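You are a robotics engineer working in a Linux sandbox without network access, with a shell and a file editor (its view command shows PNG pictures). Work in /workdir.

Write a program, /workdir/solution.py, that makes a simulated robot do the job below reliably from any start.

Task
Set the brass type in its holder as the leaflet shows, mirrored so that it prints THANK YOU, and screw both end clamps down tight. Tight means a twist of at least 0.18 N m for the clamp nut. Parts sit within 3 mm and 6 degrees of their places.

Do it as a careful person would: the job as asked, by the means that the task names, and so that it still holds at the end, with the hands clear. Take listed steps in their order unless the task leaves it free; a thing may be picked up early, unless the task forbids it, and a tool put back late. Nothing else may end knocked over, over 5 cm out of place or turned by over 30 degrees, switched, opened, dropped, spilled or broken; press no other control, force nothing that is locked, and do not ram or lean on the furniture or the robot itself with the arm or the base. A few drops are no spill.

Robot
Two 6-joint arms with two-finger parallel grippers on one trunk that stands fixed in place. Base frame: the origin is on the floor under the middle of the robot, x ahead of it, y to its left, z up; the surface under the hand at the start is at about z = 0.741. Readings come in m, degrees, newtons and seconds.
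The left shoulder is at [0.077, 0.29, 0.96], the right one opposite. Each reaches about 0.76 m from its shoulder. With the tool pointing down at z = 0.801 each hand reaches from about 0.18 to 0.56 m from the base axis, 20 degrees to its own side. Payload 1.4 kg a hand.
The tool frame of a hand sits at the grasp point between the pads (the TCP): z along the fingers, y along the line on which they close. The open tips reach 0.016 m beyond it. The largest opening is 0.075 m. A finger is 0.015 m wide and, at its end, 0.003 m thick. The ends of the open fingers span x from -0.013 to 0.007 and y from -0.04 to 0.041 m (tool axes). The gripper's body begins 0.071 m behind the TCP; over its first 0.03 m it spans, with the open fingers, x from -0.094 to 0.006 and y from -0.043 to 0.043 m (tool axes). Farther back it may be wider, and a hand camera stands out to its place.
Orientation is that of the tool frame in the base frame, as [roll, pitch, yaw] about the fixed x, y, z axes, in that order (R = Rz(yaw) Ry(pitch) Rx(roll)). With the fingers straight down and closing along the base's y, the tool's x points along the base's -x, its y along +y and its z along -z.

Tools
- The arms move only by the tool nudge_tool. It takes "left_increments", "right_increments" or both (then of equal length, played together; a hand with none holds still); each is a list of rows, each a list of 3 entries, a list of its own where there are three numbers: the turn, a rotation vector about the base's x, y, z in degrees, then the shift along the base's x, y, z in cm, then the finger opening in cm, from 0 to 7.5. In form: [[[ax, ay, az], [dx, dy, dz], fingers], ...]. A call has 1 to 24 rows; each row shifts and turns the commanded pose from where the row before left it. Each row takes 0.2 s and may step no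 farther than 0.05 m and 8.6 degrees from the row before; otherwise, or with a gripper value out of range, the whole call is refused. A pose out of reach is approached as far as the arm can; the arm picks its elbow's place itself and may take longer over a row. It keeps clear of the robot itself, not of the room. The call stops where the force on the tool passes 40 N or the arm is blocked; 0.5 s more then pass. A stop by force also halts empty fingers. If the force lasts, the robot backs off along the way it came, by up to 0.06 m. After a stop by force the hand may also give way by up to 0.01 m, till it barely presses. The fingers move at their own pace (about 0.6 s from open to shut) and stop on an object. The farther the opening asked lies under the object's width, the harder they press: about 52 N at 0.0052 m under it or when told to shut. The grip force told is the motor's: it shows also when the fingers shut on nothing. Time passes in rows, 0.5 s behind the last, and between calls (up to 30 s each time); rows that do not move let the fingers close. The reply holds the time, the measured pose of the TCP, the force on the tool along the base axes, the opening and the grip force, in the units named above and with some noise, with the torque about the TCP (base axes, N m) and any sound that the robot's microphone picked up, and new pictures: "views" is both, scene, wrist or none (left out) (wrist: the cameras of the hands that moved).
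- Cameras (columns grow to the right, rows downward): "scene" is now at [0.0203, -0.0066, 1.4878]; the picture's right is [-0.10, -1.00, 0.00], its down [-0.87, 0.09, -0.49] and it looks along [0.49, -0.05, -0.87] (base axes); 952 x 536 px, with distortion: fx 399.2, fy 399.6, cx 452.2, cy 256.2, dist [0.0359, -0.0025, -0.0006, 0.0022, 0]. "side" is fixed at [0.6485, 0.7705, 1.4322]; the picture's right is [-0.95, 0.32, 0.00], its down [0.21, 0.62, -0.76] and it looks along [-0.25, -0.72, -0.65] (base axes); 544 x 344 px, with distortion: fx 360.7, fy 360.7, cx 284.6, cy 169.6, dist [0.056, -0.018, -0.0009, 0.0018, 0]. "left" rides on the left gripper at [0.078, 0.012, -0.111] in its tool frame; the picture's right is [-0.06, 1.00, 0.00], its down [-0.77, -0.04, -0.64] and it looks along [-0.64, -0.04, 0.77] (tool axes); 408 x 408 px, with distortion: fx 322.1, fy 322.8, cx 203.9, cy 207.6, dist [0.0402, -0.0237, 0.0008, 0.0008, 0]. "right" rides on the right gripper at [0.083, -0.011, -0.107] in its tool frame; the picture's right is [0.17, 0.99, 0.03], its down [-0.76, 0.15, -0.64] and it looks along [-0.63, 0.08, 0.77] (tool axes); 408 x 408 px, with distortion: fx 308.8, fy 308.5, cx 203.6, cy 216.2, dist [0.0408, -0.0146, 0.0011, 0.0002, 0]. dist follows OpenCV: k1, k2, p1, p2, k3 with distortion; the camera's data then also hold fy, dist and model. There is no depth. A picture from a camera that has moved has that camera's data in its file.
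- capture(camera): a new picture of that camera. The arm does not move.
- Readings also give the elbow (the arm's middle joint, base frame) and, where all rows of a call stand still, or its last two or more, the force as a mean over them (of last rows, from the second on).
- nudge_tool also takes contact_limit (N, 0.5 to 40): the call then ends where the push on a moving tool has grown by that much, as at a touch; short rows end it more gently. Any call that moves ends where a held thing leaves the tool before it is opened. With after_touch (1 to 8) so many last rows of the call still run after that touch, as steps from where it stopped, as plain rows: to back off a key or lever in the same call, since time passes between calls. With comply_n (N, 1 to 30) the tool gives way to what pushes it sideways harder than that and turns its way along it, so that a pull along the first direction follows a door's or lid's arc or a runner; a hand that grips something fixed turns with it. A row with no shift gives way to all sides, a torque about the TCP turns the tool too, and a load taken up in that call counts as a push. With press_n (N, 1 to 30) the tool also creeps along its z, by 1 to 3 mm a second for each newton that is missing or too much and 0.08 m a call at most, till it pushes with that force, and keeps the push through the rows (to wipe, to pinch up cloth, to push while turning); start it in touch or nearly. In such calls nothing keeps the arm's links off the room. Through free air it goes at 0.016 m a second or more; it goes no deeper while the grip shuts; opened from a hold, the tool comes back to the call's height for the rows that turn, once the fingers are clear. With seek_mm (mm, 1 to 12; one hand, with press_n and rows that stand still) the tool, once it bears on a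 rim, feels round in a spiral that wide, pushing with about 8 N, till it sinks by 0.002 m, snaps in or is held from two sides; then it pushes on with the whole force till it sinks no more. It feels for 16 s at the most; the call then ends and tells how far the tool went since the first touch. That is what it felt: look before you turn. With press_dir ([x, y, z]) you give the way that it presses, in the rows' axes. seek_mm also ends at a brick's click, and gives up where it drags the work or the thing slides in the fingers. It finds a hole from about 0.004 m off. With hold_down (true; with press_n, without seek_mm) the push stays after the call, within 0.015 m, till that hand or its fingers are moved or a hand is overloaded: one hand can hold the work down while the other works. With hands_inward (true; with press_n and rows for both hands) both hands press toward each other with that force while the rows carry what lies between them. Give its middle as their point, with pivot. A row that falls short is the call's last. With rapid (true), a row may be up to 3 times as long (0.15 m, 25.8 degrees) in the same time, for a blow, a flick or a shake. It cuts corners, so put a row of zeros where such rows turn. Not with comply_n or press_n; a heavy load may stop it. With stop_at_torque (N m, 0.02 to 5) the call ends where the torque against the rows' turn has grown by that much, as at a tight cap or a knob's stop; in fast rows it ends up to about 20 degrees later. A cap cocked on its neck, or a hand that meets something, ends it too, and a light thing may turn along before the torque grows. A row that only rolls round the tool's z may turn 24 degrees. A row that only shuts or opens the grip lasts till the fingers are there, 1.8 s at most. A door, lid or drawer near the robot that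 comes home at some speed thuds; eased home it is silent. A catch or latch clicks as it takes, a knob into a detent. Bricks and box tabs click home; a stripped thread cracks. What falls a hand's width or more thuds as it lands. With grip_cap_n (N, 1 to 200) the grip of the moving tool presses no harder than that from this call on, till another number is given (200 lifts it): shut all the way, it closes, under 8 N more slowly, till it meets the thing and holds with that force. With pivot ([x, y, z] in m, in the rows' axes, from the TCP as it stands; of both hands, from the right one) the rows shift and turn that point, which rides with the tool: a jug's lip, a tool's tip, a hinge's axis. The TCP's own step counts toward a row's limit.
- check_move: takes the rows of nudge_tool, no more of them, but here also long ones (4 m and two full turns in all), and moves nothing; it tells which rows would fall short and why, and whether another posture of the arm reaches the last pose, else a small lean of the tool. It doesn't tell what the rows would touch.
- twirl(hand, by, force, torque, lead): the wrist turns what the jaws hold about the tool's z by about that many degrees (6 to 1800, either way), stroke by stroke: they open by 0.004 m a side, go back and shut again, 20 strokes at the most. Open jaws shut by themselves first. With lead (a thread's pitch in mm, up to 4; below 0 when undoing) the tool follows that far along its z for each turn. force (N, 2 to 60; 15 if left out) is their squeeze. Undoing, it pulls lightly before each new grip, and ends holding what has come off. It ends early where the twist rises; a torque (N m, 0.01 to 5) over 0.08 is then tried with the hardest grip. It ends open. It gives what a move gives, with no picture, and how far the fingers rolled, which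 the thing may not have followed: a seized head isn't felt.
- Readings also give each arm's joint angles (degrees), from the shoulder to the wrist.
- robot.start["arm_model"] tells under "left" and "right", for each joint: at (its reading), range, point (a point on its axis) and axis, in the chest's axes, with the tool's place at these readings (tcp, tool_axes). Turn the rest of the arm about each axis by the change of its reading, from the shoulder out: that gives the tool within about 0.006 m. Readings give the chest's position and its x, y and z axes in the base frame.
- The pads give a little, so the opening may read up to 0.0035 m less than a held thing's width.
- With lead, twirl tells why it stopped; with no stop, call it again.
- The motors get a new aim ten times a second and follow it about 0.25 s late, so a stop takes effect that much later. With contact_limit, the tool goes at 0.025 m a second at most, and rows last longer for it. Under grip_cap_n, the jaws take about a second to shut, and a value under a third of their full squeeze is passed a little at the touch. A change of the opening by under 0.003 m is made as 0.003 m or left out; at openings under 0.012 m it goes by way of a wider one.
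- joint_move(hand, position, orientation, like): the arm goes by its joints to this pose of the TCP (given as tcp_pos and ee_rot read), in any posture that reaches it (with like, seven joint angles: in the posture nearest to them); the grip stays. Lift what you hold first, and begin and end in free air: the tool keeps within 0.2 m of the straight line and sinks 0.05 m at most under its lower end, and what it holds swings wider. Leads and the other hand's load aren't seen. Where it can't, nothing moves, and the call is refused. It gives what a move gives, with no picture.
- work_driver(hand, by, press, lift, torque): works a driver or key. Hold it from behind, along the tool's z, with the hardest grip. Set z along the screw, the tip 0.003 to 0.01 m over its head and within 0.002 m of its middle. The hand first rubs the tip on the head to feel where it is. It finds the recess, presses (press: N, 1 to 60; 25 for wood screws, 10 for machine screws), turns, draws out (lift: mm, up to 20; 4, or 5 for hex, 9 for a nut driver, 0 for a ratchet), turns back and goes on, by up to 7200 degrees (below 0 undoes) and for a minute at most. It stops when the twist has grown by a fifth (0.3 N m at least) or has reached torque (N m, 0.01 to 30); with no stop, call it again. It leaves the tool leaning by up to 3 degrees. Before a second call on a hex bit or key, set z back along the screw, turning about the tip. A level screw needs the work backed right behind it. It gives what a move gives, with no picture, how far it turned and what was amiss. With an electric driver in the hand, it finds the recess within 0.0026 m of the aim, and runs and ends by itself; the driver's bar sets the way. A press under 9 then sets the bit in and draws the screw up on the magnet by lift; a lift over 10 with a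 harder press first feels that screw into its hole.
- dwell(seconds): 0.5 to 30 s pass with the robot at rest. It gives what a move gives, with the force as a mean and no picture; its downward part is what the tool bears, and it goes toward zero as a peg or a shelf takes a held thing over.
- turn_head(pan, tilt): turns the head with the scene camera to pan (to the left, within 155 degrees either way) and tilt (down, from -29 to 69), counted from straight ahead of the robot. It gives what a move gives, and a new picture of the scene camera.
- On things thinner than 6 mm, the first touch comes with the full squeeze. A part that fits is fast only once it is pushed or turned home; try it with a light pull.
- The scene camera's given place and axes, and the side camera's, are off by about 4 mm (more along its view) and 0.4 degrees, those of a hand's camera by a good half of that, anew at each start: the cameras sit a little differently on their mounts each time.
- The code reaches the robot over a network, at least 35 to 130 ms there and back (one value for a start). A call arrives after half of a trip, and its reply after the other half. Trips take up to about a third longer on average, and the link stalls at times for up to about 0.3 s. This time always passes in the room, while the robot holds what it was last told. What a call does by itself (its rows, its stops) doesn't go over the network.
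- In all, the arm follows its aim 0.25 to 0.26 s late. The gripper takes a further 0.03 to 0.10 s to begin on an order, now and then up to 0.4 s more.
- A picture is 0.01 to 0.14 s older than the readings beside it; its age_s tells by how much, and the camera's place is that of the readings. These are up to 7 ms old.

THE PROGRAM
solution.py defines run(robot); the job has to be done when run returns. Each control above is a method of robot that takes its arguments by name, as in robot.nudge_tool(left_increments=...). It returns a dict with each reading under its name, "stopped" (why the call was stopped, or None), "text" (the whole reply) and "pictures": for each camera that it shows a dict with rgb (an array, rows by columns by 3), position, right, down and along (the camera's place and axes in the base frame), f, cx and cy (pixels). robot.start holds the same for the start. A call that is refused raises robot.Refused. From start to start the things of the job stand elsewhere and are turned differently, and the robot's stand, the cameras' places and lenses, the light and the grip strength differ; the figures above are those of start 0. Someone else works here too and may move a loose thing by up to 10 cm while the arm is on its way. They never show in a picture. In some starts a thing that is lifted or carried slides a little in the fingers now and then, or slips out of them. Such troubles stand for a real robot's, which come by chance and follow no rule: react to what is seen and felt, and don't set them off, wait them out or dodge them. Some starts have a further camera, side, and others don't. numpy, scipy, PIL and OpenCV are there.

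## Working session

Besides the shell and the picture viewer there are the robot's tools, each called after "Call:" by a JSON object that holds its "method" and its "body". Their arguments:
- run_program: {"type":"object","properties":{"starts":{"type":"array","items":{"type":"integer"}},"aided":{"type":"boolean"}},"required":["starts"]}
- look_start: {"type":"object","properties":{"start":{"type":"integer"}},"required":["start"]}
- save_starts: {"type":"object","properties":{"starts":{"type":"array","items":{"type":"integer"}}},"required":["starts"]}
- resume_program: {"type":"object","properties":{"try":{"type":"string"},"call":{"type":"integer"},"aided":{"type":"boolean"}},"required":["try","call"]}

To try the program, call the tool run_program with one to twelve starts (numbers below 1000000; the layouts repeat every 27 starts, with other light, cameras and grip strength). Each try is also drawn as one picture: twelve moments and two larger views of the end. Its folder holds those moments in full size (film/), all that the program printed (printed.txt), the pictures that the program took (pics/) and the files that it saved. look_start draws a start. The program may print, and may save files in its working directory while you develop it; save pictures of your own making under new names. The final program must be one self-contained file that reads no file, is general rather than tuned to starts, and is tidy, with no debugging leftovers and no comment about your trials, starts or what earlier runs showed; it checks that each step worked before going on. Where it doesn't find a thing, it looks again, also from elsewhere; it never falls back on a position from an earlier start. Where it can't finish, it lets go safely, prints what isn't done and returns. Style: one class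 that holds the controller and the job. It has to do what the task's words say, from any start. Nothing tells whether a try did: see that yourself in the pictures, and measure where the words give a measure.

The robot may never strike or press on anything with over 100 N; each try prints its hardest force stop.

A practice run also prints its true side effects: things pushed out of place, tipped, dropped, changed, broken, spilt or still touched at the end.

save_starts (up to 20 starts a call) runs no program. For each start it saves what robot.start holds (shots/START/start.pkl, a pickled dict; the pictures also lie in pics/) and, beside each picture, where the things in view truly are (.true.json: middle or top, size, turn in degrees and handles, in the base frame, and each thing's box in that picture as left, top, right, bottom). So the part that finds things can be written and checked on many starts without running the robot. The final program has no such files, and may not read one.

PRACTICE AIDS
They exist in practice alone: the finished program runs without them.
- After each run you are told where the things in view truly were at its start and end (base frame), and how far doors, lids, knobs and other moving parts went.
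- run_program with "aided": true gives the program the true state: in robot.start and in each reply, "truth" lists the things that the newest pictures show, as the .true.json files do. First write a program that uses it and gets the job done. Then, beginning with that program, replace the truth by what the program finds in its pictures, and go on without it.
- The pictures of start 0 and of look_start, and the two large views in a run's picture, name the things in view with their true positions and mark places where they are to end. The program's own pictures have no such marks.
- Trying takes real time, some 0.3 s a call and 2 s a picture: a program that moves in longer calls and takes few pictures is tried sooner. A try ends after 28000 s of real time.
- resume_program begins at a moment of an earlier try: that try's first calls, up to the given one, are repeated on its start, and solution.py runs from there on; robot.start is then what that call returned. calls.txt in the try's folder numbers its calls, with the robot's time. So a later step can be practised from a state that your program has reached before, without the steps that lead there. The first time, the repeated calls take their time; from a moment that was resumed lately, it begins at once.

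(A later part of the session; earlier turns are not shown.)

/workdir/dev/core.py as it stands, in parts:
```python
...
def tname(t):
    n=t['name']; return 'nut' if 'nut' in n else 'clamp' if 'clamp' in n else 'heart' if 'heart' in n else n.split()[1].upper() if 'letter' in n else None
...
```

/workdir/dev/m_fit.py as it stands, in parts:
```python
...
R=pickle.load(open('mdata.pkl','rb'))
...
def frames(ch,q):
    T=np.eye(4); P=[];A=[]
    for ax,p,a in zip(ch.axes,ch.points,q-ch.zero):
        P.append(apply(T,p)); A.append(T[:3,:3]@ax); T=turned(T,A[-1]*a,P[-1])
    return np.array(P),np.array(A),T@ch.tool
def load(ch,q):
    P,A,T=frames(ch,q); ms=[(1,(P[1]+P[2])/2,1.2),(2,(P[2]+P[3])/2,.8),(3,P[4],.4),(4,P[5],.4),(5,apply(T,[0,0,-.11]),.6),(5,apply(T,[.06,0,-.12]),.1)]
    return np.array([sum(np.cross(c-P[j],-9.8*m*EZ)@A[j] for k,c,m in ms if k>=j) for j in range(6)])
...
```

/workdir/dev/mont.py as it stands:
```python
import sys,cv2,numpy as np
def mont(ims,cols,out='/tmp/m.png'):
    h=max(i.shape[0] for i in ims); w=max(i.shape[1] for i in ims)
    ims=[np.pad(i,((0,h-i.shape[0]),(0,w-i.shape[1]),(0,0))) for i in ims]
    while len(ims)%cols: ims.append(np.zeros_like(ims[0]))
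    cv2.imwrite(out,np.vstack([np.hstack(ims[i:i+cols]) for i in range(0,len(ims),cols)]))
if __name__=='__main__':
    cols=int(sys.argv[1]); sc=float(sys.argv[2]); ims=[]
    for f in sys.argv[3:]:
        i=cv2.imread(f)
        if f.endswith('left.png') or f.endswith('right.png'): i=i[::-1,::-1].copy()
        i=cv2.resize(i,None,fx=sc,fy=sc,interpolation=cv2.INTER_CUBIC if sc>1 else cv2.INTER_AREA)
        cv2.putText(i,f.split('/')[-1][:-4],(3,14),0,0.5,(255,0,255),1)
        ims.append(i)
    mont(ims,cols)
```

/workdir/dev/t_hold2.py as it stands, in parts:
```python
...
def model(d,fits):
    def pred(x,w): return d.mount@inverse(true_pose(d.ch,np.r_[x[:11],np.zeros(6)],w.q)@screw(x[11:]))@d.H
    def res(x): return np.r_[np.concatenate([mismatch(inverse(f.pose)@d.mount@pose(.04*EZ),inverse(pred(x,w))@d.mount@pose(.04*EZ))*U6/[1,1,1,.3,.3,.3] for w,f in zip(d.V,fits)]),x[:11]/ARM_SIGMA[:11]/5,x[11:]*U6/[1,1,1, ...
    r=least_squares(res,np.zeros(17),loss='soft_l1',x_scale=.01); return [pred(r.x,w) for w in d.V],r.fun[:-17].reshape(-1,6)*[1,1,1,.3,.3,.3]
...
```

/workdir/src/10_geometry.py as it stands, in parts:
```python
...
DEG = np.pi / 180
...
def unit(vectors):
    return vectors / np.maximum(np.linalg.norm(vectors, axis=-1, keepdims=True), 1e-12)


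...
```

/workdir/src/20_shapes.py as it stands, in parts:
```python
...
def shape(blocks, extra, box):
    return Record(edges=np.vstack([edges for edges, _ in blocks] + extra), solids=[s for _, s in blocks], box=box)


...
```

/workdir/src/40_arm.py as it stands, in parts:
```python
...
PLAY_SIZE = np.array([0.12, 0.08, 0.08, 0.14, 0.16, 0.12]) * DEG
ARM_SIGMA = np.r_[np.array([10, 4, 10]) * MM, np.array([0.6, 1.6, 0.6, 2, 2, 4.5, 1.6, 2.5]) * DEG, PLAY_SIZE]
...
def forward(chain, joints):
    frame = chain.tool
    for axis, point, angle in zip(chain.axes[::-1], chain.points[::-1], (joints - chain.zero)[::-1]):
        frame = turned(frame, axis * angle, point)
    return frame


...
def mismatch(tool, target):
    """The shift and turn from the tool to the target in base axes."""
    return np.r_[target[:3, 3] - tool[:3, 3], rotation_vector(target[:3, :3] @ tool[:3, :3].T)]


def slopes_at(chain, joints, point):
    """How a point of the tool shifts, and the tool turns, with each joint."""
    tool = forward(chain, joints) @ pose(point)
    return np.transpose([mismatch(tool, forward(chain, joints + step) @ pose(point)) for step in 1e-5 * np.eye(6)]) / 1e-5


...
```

View /tmp/m.png

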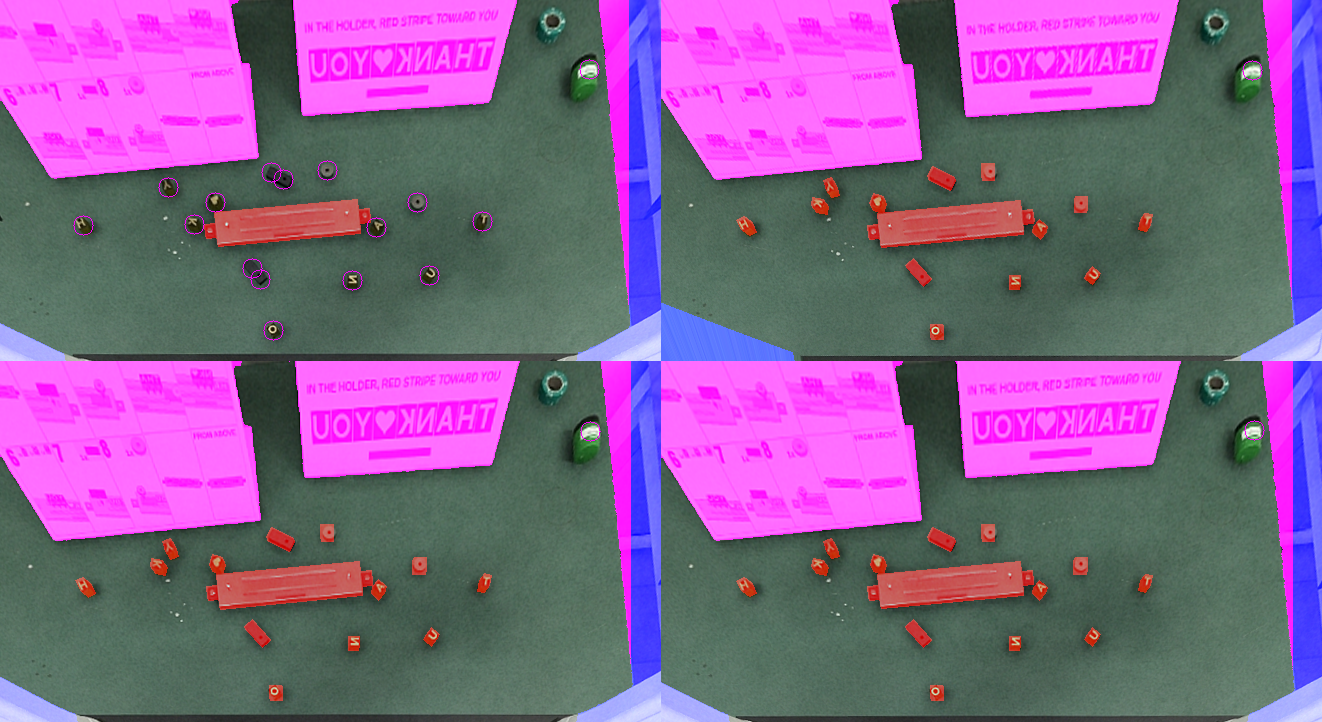

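```bash
cd /workdir; ls runs/037_start47/film runs/037_start47/*.png | grep -v chart; python3 - <<'E'
import cv2,numpy as np
a=cv2.imread('/workdir/runs/037_start47/pics/000_side.png'); b=cv2.imread('/workdir/runs/037_start47/pics/003_scene.png')
a=cv2.resize(a,(952,602))
cv2.imwrite('/tmp/m.png',np.vstack([a,b]))
E
cd dev; cat core.py | head -30; python3 - <<'E'
from core import *
import json
rows=[]
for f in sorted(glob.glob('/workdir/shots/*/pics/*scene.true.json')):
    T=json.load(open(f)); T=T if isinstance(T,list) else T.get('things',T)
    st=int(f.split('/')[3])
    for t in T:
        n=tname(t)
        if n and t['centre'][0]<0.29: rows.append((round(t['centre'][0],3),round(t['centre'][1],3),n,st))
print(sorted(rows))
E
```

```text
runs/037_start47/film.png

runs/037_start47/film:
00_0s.png
01_742s.png
02_1294s.png
03_1316s.png
04_1330s.png
05_1351s.png
06_1358s.png
07_1369s.png
08_1376s.png
09_1383s.png
10_1394s.png
11_1395s.png
import glob as _g
for _f in sorted(_g.glob('/workdir/src/[1-5]*.py')): exec(compile(open(_f).read().replace('share=float(np.average(found, weights=edges[:, 7])))','share=float(np.average(found, weights=edges[:, 7])), debug=(edges, pixels, normals, offsets, weights))'),_f,'exec'))
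import pickle,json,glob,time,sys
from mont import mont
np.set_printoptions(precision=4,suppress=True,linewidth=170)
def loadrun(run):
    L=pickle.load(open(f'/workdir/runs/{run}/log.pkl','rb'))
    F={c:sorted(glob.glob(f'/workdir/runs/{run}/pics/*_{c}.png'),key=lambda f:int(f.split('/')[-1].split('_')[0])) for c in ('left','right','scene','side')}
    k={c:0 for c in F}
    for e in L:
        for c,p in e['r']['pictures'].items():
            p['file']=F[c][k[c]]; k[c]+=1
    return L
def pic(p): return dict(p,rgb=cv2.imread(p['file'])[:,:,::-1].copy())
def read_pose(r,h): return pose(r[h+'_tcp_pos'],Rotation.from_euler('xyz',r[h+'_ee_rot'],degrees=True).as_matrix())
def tname(t):
    n=t['name']; return 'nut' if 'nut' in n else 'clamp' if 'clamp' in n else 'heart' if 'heart' in n else n.split()[1].upper() if 'letter' in n else None
def tpose(t,z):
    P=upright([*t['centre'][:2],z],t['yaw']*DEG)
    return P@pose((CLAMP_NOSE-CLAMP_TAIL)/2*EX) if tname(t)=='clamp' else P
def draw(view,fits,sc=2,crop=None,size=None):
    i=cv2.resize(view.image[:,:,::-1].clip(0,255).astype(np.uint8),None,fx=sc,fy=sc,interpolation=cv2.INTER_CUBIC)
    for f in fits:
        if not f.count: continue
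        e=f.debug[0]; px=project(view,apply(f.pose,e[:,:3])); w=f.debug[4]
        for u,k in zip(px,w): cv2.circle(i,tuple(np.round(((u+.5)*sc-.5)*16).astype(int)),14,(255,0,255) if k>.2 else (255,255,0),-1,cv2.LINE_AA,4)
    if crop is not None:
        u=((crop[:2]+.5)*sc).astype(int); r=int(crop[2]*sc); i=np.pad(i,((400,400),(400,400),(0,0)))[u[1]+400-r:u[1]+400+r,u[0]+400-r:u[0]+400+r]
    if size: i=cv2.resize(i,(size,size),interpolation=cv2.INTER_AREA)
    return i[::-1,::-1].copy()
[(0.236, 0.11, 'O', 20), (0.259, -0.16, 'K', 0), (0.259, -0.16, 'K', 27), (0.265, -0.131, 'clamp', 10), (0.267, -0.108, 'A', 9), (0.286, 0.28, 'heart', 3)]
```

View /tmp/m.png

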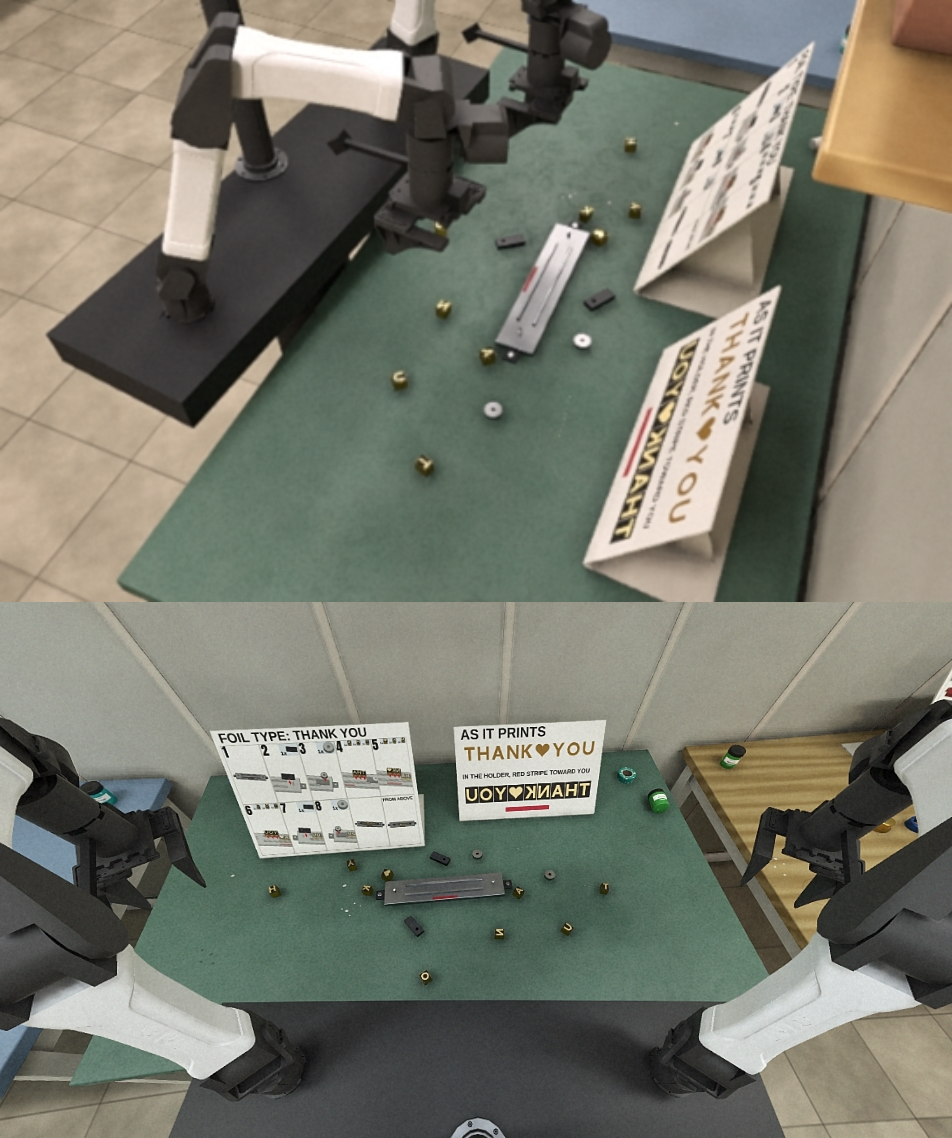

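```bash
cd /workdir/dev; cat m_data.py m2.py; python3 m3.py
```

```text
from core import *
from multiprocessing import Pool
def motors_of(r,h,ch):
    c=np.array(r[h+'_joint angles'])[MOVING_JOINTS]*DEG; m=solve_joints(ch,read_pose(r,h))
    return c if m is None or np.abs(m-c).max()>.4*DEG else m
def work(run):
    L=loadrun(run); C=chains(L); M={h:motors_of(L[0]['r'],h,C[h]) for h in C}; cmd=dict(M); hist={h:[M[h]] for h in C}; D=[]; F={h:np.zeros(6) for h in C}
    for e in L[1:]:
        r=e['r']
        for h in C:
            if h+'_tcp_pos' not in r: continue
            rows=e['kw'].get(h+'_increments')
            if rows and not r.get('stopped'):
                T=forward(C[h],cmd[h]); m=M[h]
                for a,d,_ in rows:
                    T=shifted(turned(T,np.array(a)*DEG,T[:3,3]),np.array(d)/100); c=solve_joints(C[h],T)
                    if c is not None and len(rows)>2: m=np.clip(m,c-1.3*FRICTION_LAG[0],c-1.3*FRICTION_LAG[1]); hist[h].append(m)
            M[h]=motors_of(r,h,C[h]); hist[h].append(M[h]); F[h]=np.r_[r[h+'_force'],r[h+'_wrist_torque']]
            if e['name']=='joint_move' and e['kw']['hand']==h: cmd[h]=solve_joints(C[h],pose(e['kw']['position'],Rotation.from_euler('xyz',e['kw']['orientation'],degrees=True).as_matrix()))
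        if 'cmd' in e: cmd=dict(e['cmd'])
        ms=[]; v=None
        for f in e['fits']:
            (h,p),=r['pictures'].items()
            if h=='scene' or f['tag']=='grip' or f['share']<.75: continue
            name=f['tag'].split()[-1]; v=v or make_view(pic(p)); bl=[a for a in e['args'] if a[0]==name][0][3]
            g=fit_shape(v,HOLDER if name=='holder' else SHAPES[name],f['pose'],SLACK if name=='holder' else ROUGH,bl)
            if g.share<.75: continue
            if name=='holder': I=blunted(g,.15*MM,.15*DEG); t=None
            else:
                P=e['camera']@g.pose; T=[tpose(t,t['foot_top_z'][0]) for t in r.get('truth',[]) if tname(t)==name and t['tilt']<2]
                if not T: continue
                t=min(T,key=lambda t:np.linalg.norm((P-t)[:3,3]))
                if np.linalg.norm((P-t)[:3,3])>.025 or t[2,3]>e['holder'][2,3]-.004: continue
                dy=wrap(yaw_of(P)-yaw_of(t)); t=t@upright(0,dy if name=='nut' else dy-wrap(dy,np.pi))
                I=blunted(g,.35*MM,np.array([2,2,1e4 if name=='nut' else .6])*DEG,.008)
            w,V=np.linalg.eigh((I+I.T)/2); ms.append((name,t,g.pose,(V*np.sqrt(w.clip(0))).T))
        if ms: D.append(dict(n=e['n'],h=h,m=M[h],c=cmd[h],k=len(hist[h])-1,ms=ms,mount=e['mount'][h],q=e['q'][h],F=F[h],holder=e['holder'],width=e['width'][h]))
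    H=D[-1]['holder']; mounts={d['h']:d['mount'] for d in D}
    sig=np.r_[ARM_SIGMA[:11],ARM_SIGMA[:11],.01,.01,.01,.05]; x=np.zeros(26)
    def res(d,x,tw=np.zeros(6)):
        a=x[:11] if d['h']=='left' else x[11:22]; T=true_pose(C[d['h']],np.r_[a,np.zeros(6)],d['q']); d['T']=T
        cam=shifted(turned(T,tw[3:],T[:3,3]),tw[:3])@inverse(mounts[d['h']])
        return np.concatenate([W@between(p,inverse(cam)@(H@upright(x[22:25],x[25]) if t is None else t)) for _,t,p,W in d['ms']])
    for it in range(4):
        A=np.diag(1/sig**2); b=-x/sig**2
        for d in D:
            r=res(d,x); J=np.zeros((len(r),26)); o=0 if d['h']=='left' else 11
            for k in [*range(o,o+11),22,23,24,25]: J[:,k]=(res(d,x+1e-6*np.eye(26)[k])-r)/1e-6
            Jp=J[:,o+5:o+11]*PLAY_SIZE; Si=np.linalg.inv(np.eye(len(r))+Jp@Jp.T)
            A+=J.T@Si@J; b-=J.T@Si@r; d.update(r=r,Js=J[:,o:o+5],Jq=J[:,o+5:o+11],Jh=J[:,22:],x=x.copy())
            if it==3: d['Jc']=np.array([(res(d,x,1e-6*u)-r)/1e-6 for u in np.eye(6)]).T
        x=x+np.linalg.solve(A,b)
    return run,dict(D=D,C=C,hist={h:np.array(v) for h,v in hist.items()},x=D[0]['x'])
if __name__=='__main__':
    runs=[r.split('/')[-1] for r in sorted(glob.glob('/workdir/runs/03[24567]_*'))]
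    with Pool(4) as p: R=dict(p.map(work,runs,1))
    pickle.dump(R,open('mdata.pkl','wb')); np.set_printoptions(precision=1,linewidth=220)
    U=np.array(([1e3]*3+[1/DEG]*8)*2)
    for k,v in sorted(R.items(),key=lambda kv:int(kv[0].split('start')[1])%27): print(k,int(k.split('start')[1])%27,len(v['D']),(v['x'][:22]*U)[:11],(v['x'][:22]*U)[11:])
from m_fit import *
np.set_printoptions(precision=1)
v=R[sys.argv[1]]; hand=sys.argv[2]; ch=v['C'][hand]; seen=[]; keep=set()
for d in v['D']:
    if sum(np.abs(d['q']-q).max()<3*DEG for q in seen)<1: seen.append(d['q']); keep.add(d['n'])
sel=lambda d:d['n'] in keep
for t in [None,*TERMS]:
    f=fit(v,[t] if t else [],sel=sel); print(t,round(f[0]),round(f[1],1),f[2+(hand=='right')][11:])
f=fit(v,[],sel=sel); o=11*(hand=='right'); x=f[2+(hand=='right')]*ARM_SIGMA[:11]; print(x*np.array([1e3]*3+[1/DEG]*8))
for d,c in zip(filter(sel,v['D']),f[4]):
    if d['h']!=hand: continue
    r=d['r']+np.c_[d['Js'],d['Jq']]@(x-v['x'][o:o+11])
    J=d['Jc']; t=-np.linalg.solve(J.T@J+np.diag([1e3]*3+[1/(.3*DEG)**2]*3),J.T@r)
    print(d['n'],[m[0][:2] for m in d['ms']],(d['q']/DEG).round(),d['s'].round().astype(int),round(c),'res',t[:3]*1e3,t[3:]/DEG)
037_start147 right 58 7.1 [-20.1   3.3   8.8   0.   -0.4  -0.1   1.8  -0.7  -4.5   1.1  -2.7] lost% [ 75.  46.  29.  13.  -3. -20.] min elbow 29
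037_start147 left 66 3.8 [12.9 -0.6  0.5  0.1 -1.   0.4  1.8 -0.7  3.6  1.5  0.7] lost% [ 0. 96. 35. 21. 15.  8.] min elbow 36
036_start120 right 12 5.8 [-19.7   4.5   7.   -0.2   0.1  -0.3   1.2  -1.2  -3.7   0.8  -3. ] lost% [  0.  62.  40.  23.  -9. -12.] min elbow 34
036_start39 left 21 5.6 [12.5 -1.   1.2  0.4 -1.1  0.4  1.9 -0.5  3.3  1.3  0.6] lost% [72. 86. 80. 26. 19. -1.] min elbow 28
037_start53 right 49 7.6 [17.5  1.6  2.6 -0.3 -1.2  0.1  1.6  0.8  3.3  1.6  3.1] lost% [  -0.  203. -106.   71.   16.   11.] min elbow 35
032_start38 right 67 4.1 [16.2 -1.9  4.3 -0.2 -0.9 -0.1  1.6  0.3  3.1 -0.5  2.1] lost% [ 0. -0. 62. 33. 17.  9.] min elbow 42
034_start46 left 76 3.8 [16.4  2.8  1.7  0.1 -0.6 -0.1  0.9  0.4  3.6 -0.5  1.3] lost% [ -0. -85.  38.   6.  11.   9.] min elbow 38
032_start30 left 72 4.0 [13.9  4.1 -1.3  0.2 -0.8 -0.3  1.2 -0.2  3.4 -1.4  1.6] lost% [ 0. -0. 82. -9. 13.  2.] min elbow 42
032_start30 right 31 4.3 [-11.4   6.1   1.7  -0.1  -0.8   0.7   1.4  -1.   -1.8   2.4  -4. ] lost% [  0.   0.  24.  -5.  -4. -11.] min elbow 44
032_start28 right 34 4.0 [12.8 -6.3 -3.2 -0.1 -0.7 -0.5  1.  -0.6  3.8 -2.3  2.6] lost% [-0. 93. 12. 90. -6.  0.] min elbow 37
032_start31 right 46 3.6 [-12.5   3.1   3.5  -0.2  -1.2   0.2   2.   -0.9  -2.6   0.8  -4.7] lost% [-0. 10.  8.  2. -2.  0.] min elbow 36
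036_start88 right 12 3.7 [ 4.1  3.4  1.8 -0.5 -0.7 -0.6  1.8 -1.   2.4 -0.6 -3. ] lost% [103.  92. -64.  75. -98. -24.] min elbow 27
037_start68 right 36 3.8 [-6.8  1.2  2.9  0.  -1.1 -0.   2.2 -1.2 -0.8 -0.4 -5.1] lost% [26. 21. 18. 18.  7. 10.] min elbow 25
```

```bash
cd /workdir/dev; cat > m4.py <<'E'
from m_fit import *
np.set_printoptions(precision=1)
def thin(v,hand):
    seen=[]; out=[]
    for d in v['D']:
        if d['h']==hand and not any(np.abs(d['q']-q).max()<2.5*DEG for q in seen): seen.append(d['q']); out.append(d)
    return out
S={}
for k,v in R.items():
    for hand in ('left','right'):
        D=thin(v,hand); ch=v['C'][hand]
        if len(D)<8 or min(d['q'][2] for d in D)>50*DEG: continue
        for d in D:
            Jp=d['Jq']*PLAY_SIZE; d['W']=np.linalg.inv(np.linalg.cholesky(np.eye(len(d['r']))+Jp@Jp.T))
            P,A,T=frames(ch,d['q']); d['u']=unit(P[3]-P[1]); d['J']=slopes_at(ch,d['q'],np.zeros(3)); d['P']=P
        S[k,hand]=D
def cost(key,lost):
    k,hand=key; v=R[k]; o=11*(hand=='right'); Js=[];rs=[]
    for d in S[key]:
        J=np.c_[d['Js'],d['Jq']]; r=d['r']-J@v['x'][o:o+11]; J=J.copy(); J[:,:3]-=d['Jc']@lost(d)
        Js.append(d['W']@np.c_[J*ARM_SIGMA[:11],d['Jh']*[.003,.003,.001,.01]]); rs.append(d['W']@r)
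    w=np.ones(len(rs))
    for it in range(3):
        J=np.vstack([a*b for a,b in zip(Js,w)]); r=np.concatenate([a*b for a,b in zip(rs,w)]); x=-np.linalg.solve(J.T@J+np.eye(15),J.T@r)
        c=np.array([((b+a@x)**2).sum() for a,b in zip(Js,rs)]); w=1/np.sqrt(1+c/40)
    return (40*np.log(1+c/40)).sum()+x@x
def total(name,lost):
    c=np.array([cost(k,lost) for k in S]); print(name,round(c.sum()),[round(cost(k,lost)) for k in (('037_start147','right'),('037_start147','left'),('036_start39','left'),('037_start53','right'))],flush=True)
T3=np.eye(6)[:,:3]
if __name__=='__main__':
  total('none',lambda d:0*T3)
  for e0,p in ((32,4),(37,4),(37,6),(41,6),(41,9)):
    f=lambda d:1/(1+(d['q'][2]/DEG/e0)**p)
    total(f'all {e0} {p}',lambda d:f(d)*T3)
    total(f'radial {e0} {p}',lambda d:f(d)*T3@np.outer(d['u'],d['u']))
  def dls(d,lam,w,n):
    Wt=np.diag([1,1,1,w,w,w]); J=Wt@d['J']; L=lam**2*np.linalg.inv(J@J.T+lam**2*np.eye(6))
    return np.linalg.inv(Wt)@np.linalg.matrix_power(L,n)@T3
  for w in (.1,.3,1):
    for lam,n in ((.02,1),(.03,1),(.05,1),(.05,2),(.08,3)): total(f'dls {lam} {w} {n}',lambda d:dls(d,lam,w,n))
  for cap in (4,6,8):
    pass
E
python3 m4.py
```

```text
none 11799 [770, 280, 141, 382]
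all 32 4 11173 [444, 236, 111, 343]
radial 32 4 11359 [645, 222, 110, 333]
all 37 4 11450 [424, 230, 102, 326]
radial 37 4 11543 [640, 207, 103, 312]
all 37 6 11371 [416, 233, 101, 342]
radial 37 6 11510 [625, 215, 102, 327]
all 41 6 12096 [480, 252, 95, 328]
radial 41 6 12022 [672, 222, 97, 308]
all 41 9 12209 [538, 266, 96, 348]
radial 41 9 12147 [695, 240, 98, 327]
dls 0.02 0.1 1 12401 [839, 314, 146, 376]
dls 0.03 0.1 1 13120 [897, 343, 148, 382]
dls 0.05 0.1 1 14118 [941, 370, 151, 397]
dls 0.05 0.1 2 13446 [921, 356, 150, 388]
dls 0.08 0.1 3 14041 [948, 373, 153, 397]
dls 0.02 0.3 1 11559 [718, 257, 130, 359]
dls 0.03 0.3 1 11564 [703, 248, 125, 342]
dls 0.05 0.3 1 12175 [759, 261, 123, 328]
dls 0.05 0.3 2 11553 [690, 246, 123, 340]
dls 0.08 0.3 3 11816 [715, 253, 121, 327]
dls 0.02 1 1 11490 [704, 252, 126, 357]
dls 0.03 1 1 11381 [663, 229, 116, 334]
dls 0.05 1 1 11897 [678, 216, 108, 305]
dls 0.05 1 2 11351 [642, 226, 113, 335]
dls 0.08 1 3 11489 [626, 213, 106, 314]
```

```bash
cd /workdir/dev; cat > m5.py <<'E'
from m4 import *
def cost2(key,model,extra=None):
    k,hand=key; v=R[k]; o=11*(hand=='right'); ch=v['C'][hand]; a=v['x'][o:o+11].copy(); w=np.ones(len(S[key]))
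    for it in range(4):
        Js=[];rs=[]
        for d in S[key]:
            J=np.c_[d['Js'],d['Jq']]; r=d['r']-J@v['x'][o:o+11]
            m=model(d,ch,a); M=np.array([(model(d,ch,a+1e-4*np.eye(11)[i])-m)/1e-4 for i in range(3)]).T
            J[:,:3]+=d['Jc']@M; r=r+d['Jc']@(m-M@a[:3])
            Js.append(d['W']@np.c_[J*ARM_SIGMA[:11],d['Jh']*[.003,.003,.001,.01],d['Jc']@extra(d,a) if extra else np.zeros((len(r),1))]); rs.append(d['W']@r)
        J=np.vstack([p*b for p,b in zip(Js,w)]); r=np.concatenate([p*b for p,b in zip(rs,w)]); A=J.T@J+np.eye(J.shape[1]); x=-np.linalg.solve(A,J.T@r)
        c=np.array([((b+p@x)**2).sum() for p,b in zip(Js,rs)]); w=1/np.sqrt(1+c/40); a=x[:11]*ARM_SIGMA[:11]
    return (40*np.log(1+c/40)).sum()+x@x,x[15],a[0]*1e3
def total(name,*m):
    c={k:cost2(k,*m) for k in S}; print(name,round(sum(v[0] for v in c.values())),[round(c[k][0]) for k in (('037_start147','right'),('037_start147','left'),('036_start39','left'),('037_start53','right'))],flush=True); return c
f=lambda d:1/(1+(d['q'][2]/DEG/32)**4)
total('fade',lambda d,ch,a:-f(d)*T3@a[:3])
c=total('fade+k',lambda d,ch,a:-f(d)*T3@a[:3],lambda d,a:-.7*f(d)*T3@a[:3,None])
print(sorted((round(v[2]),round(1+.7*v[1],1),round(min(d['q'][2] for d in S[k])/DEG)) for k,v in c.items() if min(d['q'][2] for d in S[k])<41*DEG))
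total('fade+3',lambda d,ch,a:-f(d)*T3@a[:3],lambda d,a:f(d)*T3*.008)
def cap(d,ch,a,c,lin):
    dq=np.linalg.solve(d['J'],T3@a[:3]); n=np.abs(dq).max()+1e-9; s=min(1,c*DEG/n)
    return mismatch(forward(ch,d['q']),forward(ch,d['q']+s*dq))-T3@a[:3] if lin else (s-1)*T3@a[:3]
for c in (5,8):
    for lin in (0,1): total(f'cap {c} {lin}',lambda d,ch,a:cap(d,ch,a,c,lin))
E
time python3 m5.py
```

```text
fade 11173 [444, 236, 111, 343]
fade+k 10800 [420, 230, 102, 326]
[(-25, np.float64(1.4), 38), (-24, np.float64(1.4), 39), (-24, np.float64(1.4), 41), (-23, np.float64(1.3), 29), (-23, np.float64(1.4), 34), (-13, np.float64(0.2), 36), (-12, np.float64(-0.2), 39), (-10, np.float64(-0.5), 41), (-10, np.float64(-0.1), 39), (-9, np.float64(-0.0), 40), (-9, np.float64(0.1), 36), (-7, np.float64(-0.1), 39), (-7, np.float64(0.0), 31), (-7, np.float64(0.3), 25), (-6, np.float64(0.6), 39), (-5, np.float64(0.6), 39), (-4, np.float64(0.4), 36), (-4, np.float64(0.4), 37), (-2, np.float64(0.9), 39), (0, np.float64(0.7), 35), (0, np.float64(0.7), 38), (0, np.float64(0.9), 24), (1, np.float64(-0.2), 34), (1, np.float64(0.7), 39), (1, np.float64(1.0), 37), (2, np.float64(0.6), 31), (3, np.float64(0.9), 32), (6, np.float64(0.3), 34), (6, np.float64(0.4), 31), (7, np.float64(0.3), 32), (7, np.float64(0.8), 36), (8, np.float64(0.7), 34), (9, np.float64(0.5), 41), (9, np.float64(0.7), 35), (10, np.float64(0.5), 34), (10, np.float64(1.1), 34), (10, np.float64(1.4), 36), (11, np.float64(0.5), 37), (11, np.float64(0.7), 39), (11, np.float64(1.1), 27), (11, np.float64(1.1), 38), (12, np.float64(1.5), 27), (13, np.float64(0.6), 37), (13, np.float64(0.7), 37), (13, np.float64(0.9), 38), (13, np.float64(1.3), 36), (13, np.float64(1.5), 28), (16, np.float64(1.6), 35), (16, np.float64(1.7), 35), (16, np.float64(1.7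), 36), (17, np.float64(1.0), 38), (17, np.float64(1.9), 35)]
fade+3 10441 [354, 221, 97, 279]
cap 5 0 11556 [464, 268, 99, 366]
cap 5 1 11515 [444, 276, 100, 368]
cap 8 0 10772 [365, 246, 101, 310]
cap 8 1 10527 [340, 228, 97, 298]
real	0m28.251s
user	0m28.177s
sys	0m0.064s
```

```bash
cd /workdir/dev; python3 - <<'E'
s=open('m5.py').read(); open('m5.py','w').write(s[:s.index("total('fade',")])
E
cat > m6.py <<'E'
from m5 import *
def cap(d,ch,a,c,lin,norm=np.inf,soft=0,lam=0):
    J=d['J']; dq=J.T@np.linalg.solve(J@J.T+lam**2*np.eye(6),T3@a[:3]); n=np.linalg.norm(dq,norm)/DEG+1e-9; s=min(1,c/n) if not soft else (1+(n/c)**soft)**(-1/soft)
    return mismatch(forward(ch,d['q']),forward(ch,d['q']+lin*s*dq))/lin-T3@a[:3]
for args in ((9,1),(10,1),(12,1),(9,.5),(9,1.5),(11,1,2),(13,1,2),(10,1,np.inf,2),(13,1,np.inf,2),(10,1,np.inf,4),(9,1,np.inf,0,.01),(9,1,np.inf,0,.02)):
    total(f'cap {args}',lambda d,ch,a:cap(d,ch,a,*args))
total('cap+3',lambda d,ch,a:cap(d,ch,a,9,1),lambda d,a:f(d)*T3*.005)
E
time python3 m6.py
```

```text
cap (9, 1) 10500 [334, 223, 100, 293]
cap (10, 1) 10523 [342, 225, 103, 296]
cap (12, 1) 11279 [823, 231, 114, 323]
cap (9, 0.5) 10609 [340, 238, 104, 302]
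cap (9, 1.5) 10477 [335, 218, 97, 288]
cap (11, 1, 2) 10503 [337, 223, 100, 294]
cap (13, 1, 2) 10580 [368, 227, 106, 303]
cap (10, 1, inf, 2) 10956 [430, 235, 106, 324]
cap (13, 1, inf, 2) 10756 [432, 222, 107, 312]
cap (10, 1, inf, 4) 10567 [355, 219, 103, 304]
cap (9, 1, inf, 0, 0.01) 10496 [341, 221, 100, 291]
cap (9, 1, inf, 0, 0.02) 10540 [362, 215, 102, 287]
cap+3 10232 [304, 219, 95, 251]
real	2m6.777s
user	2m5.986s
sys	0m0.087s
```

```bash
cd /workdir; grep -n "SETBACK" runs/037_start{47,54}/notes.txt | head -4; for r in 47 54; do n=$(grep -n "did not go into" runs/037_start$r/notes.txt | head -1 | cut -d: -f1); head -$n runs/037_start$r/notes.txt | grep -v "lower\|fit holder\|fit grip\|  over" | tail -32; echo; done; tail -qn1 runs/037_start*/printed.txt
```

```text
runs/037_start47/notes.txt:583:[511] SETBACK the T did not go into its seat
runs/037_start47/notes.txt:1133:[946] SETBACK the O was not found
runs/037_start47/notes.txt:1241:[954] SETBACK the O was not found
runs/037_start47/notes.txt:1349:[962] SETBACK the O was not found
[219]   regrip [ 2.1 -0.9 -0.4 -0.1 -0.1 -0.2]
[222]   stroke 1552.43 [-0.2  1.3 -0.1  0.   0.1  0.7] 0.06 24.6
[226]   regrip [ 1.9 -0.7  0.1  0.3 -0.3 -0.3]
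[229]   stroke 1746.61 [-0.5  1.4 -0.4 -0.   0.   0.8] 0.09 24.3
[234]   regrip [ 1.8 -2.3 -0.4  0.1 -0.2 -0.6]
[237]   stroke 1940.89 [-0.4  1.4 -0.4  0.3  0.4  0.7] 0.08 24.6
[241]   regrip [ 2.4 -2.3 -1.2  0.1 -0.3 -0.4]
[243] STOPPED stopped in row 7 (right hand): the torque grew by the amount asked; the commanded pose is now the measured one
[244]    twist 1973.62 1.98 [ 3. -5. 23.] [-5.3 -2.1 -0.6]
[245]    twist 1976.62 2.58 [ 0.  1. 33.] [-1.  -1.6  0.2]
[246]    twist 1979.62 2.57 [ 1. 12. 42.] [5.2 1.7 0.9]
[247]    twist 1982.62 2.99 [ 0. -3. 46.] [3.  1.3 0.6]
[247] TIGHT 1979.62 [23. 33. 42. 46.]
[249] CHECKPOINT advance T
[249] MOVE T right 180.0 15.0 0.0 True 0.39
[254]     fit track T 0.88 79 [-1.6 -0.8 -0.3 -0.7  0.6  0.5]
[256]     fit track T 0.86 79 [-0.3 -0.6 -0.8 -0.9  0.2  0.4]
[262]   grasp error [ 0.  -0.1  0.3  0.3  0.3 -0.2]
[263]   width 20.1 21.0
[264]   moved by closing [ 0.4  0.1  0.   0.3 -0.  -0. ]
[270]    SLID [-1.7 -0.1  0.3 -0.1  4.7 -0.1]
[294]   touched down [-0.9  1.9  9.7  1.   2.7 -0.4]
[318]   touched down [-0.8  0.6  9.3  0.8 -0.8 -0.2]
[341]   touched down [-1.7  1.9  8.6  0.5 -0.9  0.1]
[368]   touched down [-0.9  0.9  9.  -0.2 -0.5 -0.3]
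[393]   touched down [ 0.2  1.3  9.2  1.1 -1.2 -0.1]
[417]   touched down [-0.2  0.4  9.3  0.5 -1.3  0.1]
[442]   touched down [-0.7  1.8  9.   0.6 -0.7 -0.1]
[466]   touched down [-1.5  2.4  8.9  0.6 -1.1 -0.2]
[488]   touched down [-0.5  0.7  9.2  0.3 -1.   0.2]
[511]   touched down [-0.7  0.9  9.5  0.5 -1.  -0.1]
[511] SETBACK the T did not go into its seat

[708]   moved by closing [ 0.5  0.4 -0.  -0.2  0.  -0.2]
[740]   touched down [ 0.1  0.2 -0.8  0.4 -1.  -0.6]
[742]   eased [-0.   0.1 -0.3  0.4 -1.  -0.5]
[742]   grounded [ 0.4  0.1 -0.   0.4 -1.  -0.5]
[746]     fit track Y 0.94 51 [-1.2  0.  -1.4  0.1 -0.2 -1. ]
[746] SITS Y [ 0.6  0.1  0.   0.   0.  -1.3]
[746] CHECKPOINT advance O
[746] MOVE O right 180.0 22.0 0.0 True 1.18
[750]     fit track O 0.95 106 [ 0.2  1.7 -3.5  0.3 -0.5  0.2]
[752]     fit track O 0.94 109 [-1.1  0.6 -2.3  0.2 -1.2 -0.3]
[759]   grasp error [-0.3  0.3  0.8  0.2 -0.4  0.1]
[760]   width 20.0 21.0
[761]   moved by closing [-0.6 -0.7 -0.   0.1  0.  -0.2]
[794]   touched down [ 0.3  0.1 -1.4  0.1 -1.5 -0.5]
[796]   eased [ 0.3 -0.1 -0.9  0.1 -1.5 -0.5]
[796]   grounded [ 1.7  0.  -0.   0.1 -1.5 -0.5]
[802]   touched down [-0.7 -0.   2.4 -0.2  0.5  0.5]
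[804]   eased [ 0.3 -0.5  1.2 -0.3  0.4  0.4]
[804]   grounded [-1.4 -0.6 -0.  -0.3  0.4  0.4]
[810]   touched down [ 0.2 -0.1  2.4 -0.3  0.2 -0. ]
[812]   eased [ 0.6 -0.1  2.4 -0.2  0.1 -0.1]
[812]   grounded [-2.7 -0.3 -0.  -0.2  0.1 -0.1]
[818]   touched down [-2.3  1.1  2.2  0.5  0.4  0.4]
[820]   eased [-2.8  0.4  2.   0.3  0.6  0.4]
[820]   grounded [-5.7  0.2 -0.   0.3  0.6  0.4]
[827]   touched down [-4.1  2.5  3.8  0.9  0.7  0.3]
[853]   touched down [-2.8  2.2 15.9  0.6 -0.6 -0.4]
[890]   touched down [-1.3  1.  16.   0.4  0.9 -0.6]
[916]   touched down [-2.8  1.3 13.7  0.5 -0.9  0.3]
[954]   touched down [-1.9  1.4 15.5  0.6  0.7  0.2]
[986]   touched down [-2.6  1.9 13.7  0.8 -0.8 -0.4]
[986] SETBACK the O did not go into its seat

calls 1176 pics 171 t 1796 real 1954 cpu 39
calls 4101 pics 432 t 4907 real 5284 cpu 79
calls 1018 pics 211 t 1396 real 1579 cpu 68
calls 1067 pics 151 t 1648 real 1766 cpu 35
calls 988 pics 148 t 1502 real 1614 cpu 33
calls 1272 pics 168 t 1848 real 2072 cpu 37
calls 1329 pics 179 t 1882 real 2163 cpu 37
calls 1166 pics 268 t 1838 real 1937 cpu 99
calls 1398 pics 187 t 1977 real 2156 cpu 42
calls 814 pics 117 t 1124 real 1176 cpu 30
calls 902 pics 119 t 1221 real 1352 cpu 30
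calls 1238 pics 176 t 1891 real 2030 cpu 38
```

```bash
cd /workdir/dev; cat show.py; sed -n '/^\[262\]/,/^\[322\]/p' ../runs/037_start47/notes.txt | cut -c1-120; python3 show.py 037_start47 4 1 264 268 270 298
```

```text
# show.py run cols scale n1 n2 ... [crop=r]
from core import *
run,cols,sc=sys.argv[1],int(sys.argv[2]),float(sys.argv[3]); L={e['n']:e for e in loadrun(run)}; ims=[]
crop=[int(a[5:]) for a in sys.argv if a.startswith('crop=')]; plain='plain' in sys.argv
ns=[]
for a in sys.argv[4:]:
    if a[0].isdigit(): ns+=[int(a)] if '-' not in a else [n for n in range(int(a.split('-')[0]),int(a.split('-')[1])+1) if n in L and L[n]['r']['pictures']]
for n in ns:
    e=L[n]
    for h,p in e['r']['pictures'].items():
        i=cv2.resize(cv2.imread(p['file']),None,fx=sc,fy=sc,interpolation=cv2.INTER_CUBIC if sc>1 else cv2.INTER_AREA)
        for f in [] if plain else e['fits']:
            for u,k in zip(f['px'],f['w']): cv2.circle(i,tuple(np.round(((u+.5)*sc-.5)*16).astype(int)),10,(255,0,255) if k>.2 else (255,255,0),-1,cv2.LINE_AA,4)
        if h!='scene':
            if crop and 'mount' in e:
                u=((project(make_view(pic(p)),apply(e['mount'][h],TIP*EZ))+.5)*sc).astype(int); r=int(crop[0]*sc); i=np.pad(i,((r,r),(r,r),(0,0)))[u[1]:u[1]+2*r,u[0]:u[0]+2*r]
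            i=i[::-1,::-1].copy()
        cv2.putText(i,f"{n} "+' '.join(f"{f['tag'].split()[-1]}:{f['share']:.2f}" for f in e['fits']),(3,14),0,.45,(0,255,255),1); ims.append(i)
mont(ims,cols)
[262]      lower [ 0.2 -0.  -0.3] [ 0.3  0.9  0.1 -0.1  0.3 -0.1]
[262]   grasp error [ 0.  -0.1  0.3  0.3  0.3 -0.2]
[263]   width 20.1 21.0
[264]     fit grip 0.85 63 [ 2.5 -0.1  0.6 -0.5 -3.8 -0.3]
[264]   moved by closing [ 0.4  0.1  0.   0.3 -0.  -0. ]
[268]     fit grip 0.87 63 [-1.8 -0.1 -0.  -0.1  3.7 -0.1]
[268]     fit holder 0.97 127 [-0.2  0.3  0.1 -0.3  0.1  0. ]
[270]     fit grip 0.88 64 [-1.7 -0.1  0.3 -0.1  4.7 -0.1]
[270]    SLID [-1.7 -0.1  0.3 -0.1  4.7 -0.1]
[270]     fit holder 0.97 118 [ 0.4  0.6  0.2 -0.1 -0.   0. ]
[270]   over [-6.1 -0.5 29.8 -0.3  4.5 -0. ]
[270]      lower [1.  2.5 4.8] [ 0.4  0.3  1.3 -1.2  0.1  0.5]
[271]      lower [-0.7  1.7 -0.9] [ 0.4  0.4  0.2 -0.1  0.3  0.3]
[272]      lower [-1.   1.2 -1.1] [ 0.4  0.4  0.1 -0.2  0.5  0.3]
[273]      lower [-1.9  0.4 -1.8] [ 0.3  0.2  0.3 -0.6  0.2  0.2]
[274]      lower [ 0.3  0.5 -2.7] [ 0.3  0.2  0.1 -0.1  0.4  0.3]
[274]      lower [0.3 0.5 2.8] [ 0.3  0.2  0.1 -0.1  0.4  0.3]
[275]      lower [0.6 0.  2.6] [ 0.3  0.2  0.4 -0.3  0.3  0.2]
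[276]      lower [0.7 0.1 2.6] [ 0.3  0.1  0.8 -0.7  0.3  0.3]
[277]      lower [1.  0.2 2.4] [ 0.3  0.2  0.9 -0.8  0.4  0.2]
[278]      lower [-1.5  0.1 -1.3] [ 0.3  0.3  0.3 -0.4  0.3  0.3]
[279]      lower [-1.6  0.1 -1.4] [ 0.3  0.3  0.2 -0.5  0.3  0.3]
[280]      lower [-1.5  0.1 -1.8] [ 0.3  0.3  0.2 -0.6  0.3  0.2]
[281]      lower [ 1.1  0.2 -2.2] [ 0.3  0.3  0.1 -0.   0.3  0.2]
[281]      lower [2.5 2.4 8.2] [ 0.3  0.3  0.1 -0.   0.3  0.2]
[282]      lower [1.6 0.7 8. ] [ 0.3  0.4  0.2 -0.2  0.2  0.1]
[283]      lower [1.7 0.7 8.1] [ 0.3  0.4  0.4 -0.3  0.4  0.1]
[284]      lower [-0.1  0.3  4.9] [ 0.3  0.6 -0.3  0.1  0.4  0.2]
[285]      lower [-0.2  0.4  4.8] [ 0.3  0.6 -0.1 -0.2  0.5  0.1]
[286]      lower [0.8 0.4 4.6] [ 0.3  0.7 -0.  -0.1  0.5  0.1]
[287]      lower [1.2 0.2 4.3] [ 0.3  0.7  0.3 -0.3  0.5  0.1]
[288]      lower [-0.5 -0.2  1.2] [ 0.3  0.4  0.4 -0.5  0.4  0. ]
[289]      lower [-0.7  0.   0.7] [ 0.3  0.6  0.4 -0.7  0.4  0.1]
[289]      lower [-0.1  1.  16.8] [ 0.3  0.6  0.4 -0.7  0.4  0.1]
[290]      lower [-0.   1.  16.8] [ 0.3  0.7  0.6 -1.   0.6  0.1]
[291]      lower [ 1.9 -1.1 16.8] [ 0.3  0.8  0.6 -0.7  0.2  0.1]
[292]      lower [ 1.9 -0.7 16.7] [ 0.2  0.9  0.7 -0.8 -0.3  0.1]
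[293]      lower [ 2.  -0.7 16.7] [ 0.2  1.   0.9 -0.9 -0.5  0.1]
[294]   touched down [-0.9  1.9  9.7  1.   2.7 -0.4]
[298]     fit grip 0.92 63 [ 0.1  0.1  0.4 -0.1  1.2  0. ]
[298]     fit holder 0.98 121 [ 0.3  0.5 -0.3 -0.2 -0.1  0. ]
[300]     fit grip 0.92 64 [-0.2 -0.1 -0.2 -0.2  0.2 -0.1]
[300]     fit holder 0.98 114 [-0.1  0.3  0.5 -0.1 -0.1  0. ]
[300]   over [-4.2 -0.9 26.4 -0.2  0.1 -0.1]
[300]      lower [-0.4  1.1  1.4] [ 0.4  0.6  0.1 -0.2  0.4  0.2]
[301]      lower [-1.5 -0.4 -0.3] [ 0.4  0.6  0.1 -0.4  0.2  0.3]
[302]      lower [ 0.3 -0.  -1.7] [ 0.4  0.6 -0.2  0.2 -0.1  0.2]
[302]      lower [ 0.3 -0.   3.8] [ 0.4  0.6 -0.2  0.2 -0.1  0.2]
[303]      lower [0.8 0.1 3.9] [ 0.4  0.7 -0.1  0.1 -0.1  0.3]
[304]      lower [0.8 0.1 3.7] [ 0.4  0.6  0.3 -0.3 -0.1  0.3]
[305]      lower [0.2 0.1 1.9] [ 0.4  0.6  0.2 -0.1 -0.   0.3]
[306]      lower [-0.7 -0.1 -0.3] [ 0.4  0.6 -0.  -0.1 -0.1  0.2]
[306]      lower [ 0.7  2.1 10.1] [ 0.4  0.6 -0.  -0.1 -0.1  0.2]
[307]      lower [0.8 1.7 9.3] [ 0.4  0.5  0.3 -0.3  0.5  0.2]
[308]      lower [0.8 0.5 8.8] [ 0.4  0.5  0.6 -0.6  0.5  0.3]
[309]      lower [-0.2  0.3  6.7] [ 0.4  0.4  0.6 -0.6  0.5  0.3]
[310]      lower [0.2 0.4 6.2] [ 0.4  0.6  0.5 -0.5  0.6  0.3]
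[311]      lower [ 1.  -1.   5.6] [ 0.4  0.4  0.9 -0.7  0.3  0.2]
[312]      lower [-0.3 -0.8  2.7] [ 0.3  0.4  0.5 -0.4 -0.2  0.3]
[313]      lower [-0.8 -0.4  0.7] [ 0.3  0.7 -0.1  0.  -0.3  0.2]
[313]      lower [-0.2  0.6 16.8] [ 0.3  0.7 -0.1  0.  -0.3  0.2]
[314]      lower [-0.4  0.8 16.6] [ 0.3  0.8  0.1 -0.3  0.2  0.3]
[315]      lower [ 0.7 -0.  16.4] [ 0.3  0.8  0.2 -0.3  0.1  0.2]
[316]      lower [ 0.8  0.3 16.3] [ 0.3  0.9  0.4 -0.5  0.2  0.2]
[317]      lower [ 0.8  0.3 16.3] [ 0.3  0.8  0.9 -1.   0.1  0.2]
[318]   touched down [-0.8  0.6  9.3  0.8 -0.8 -0.2]
[322]     fit grip 0.90 64 [-0.2 -0.  -0.2 -0.1  0.2 -0.1]
```

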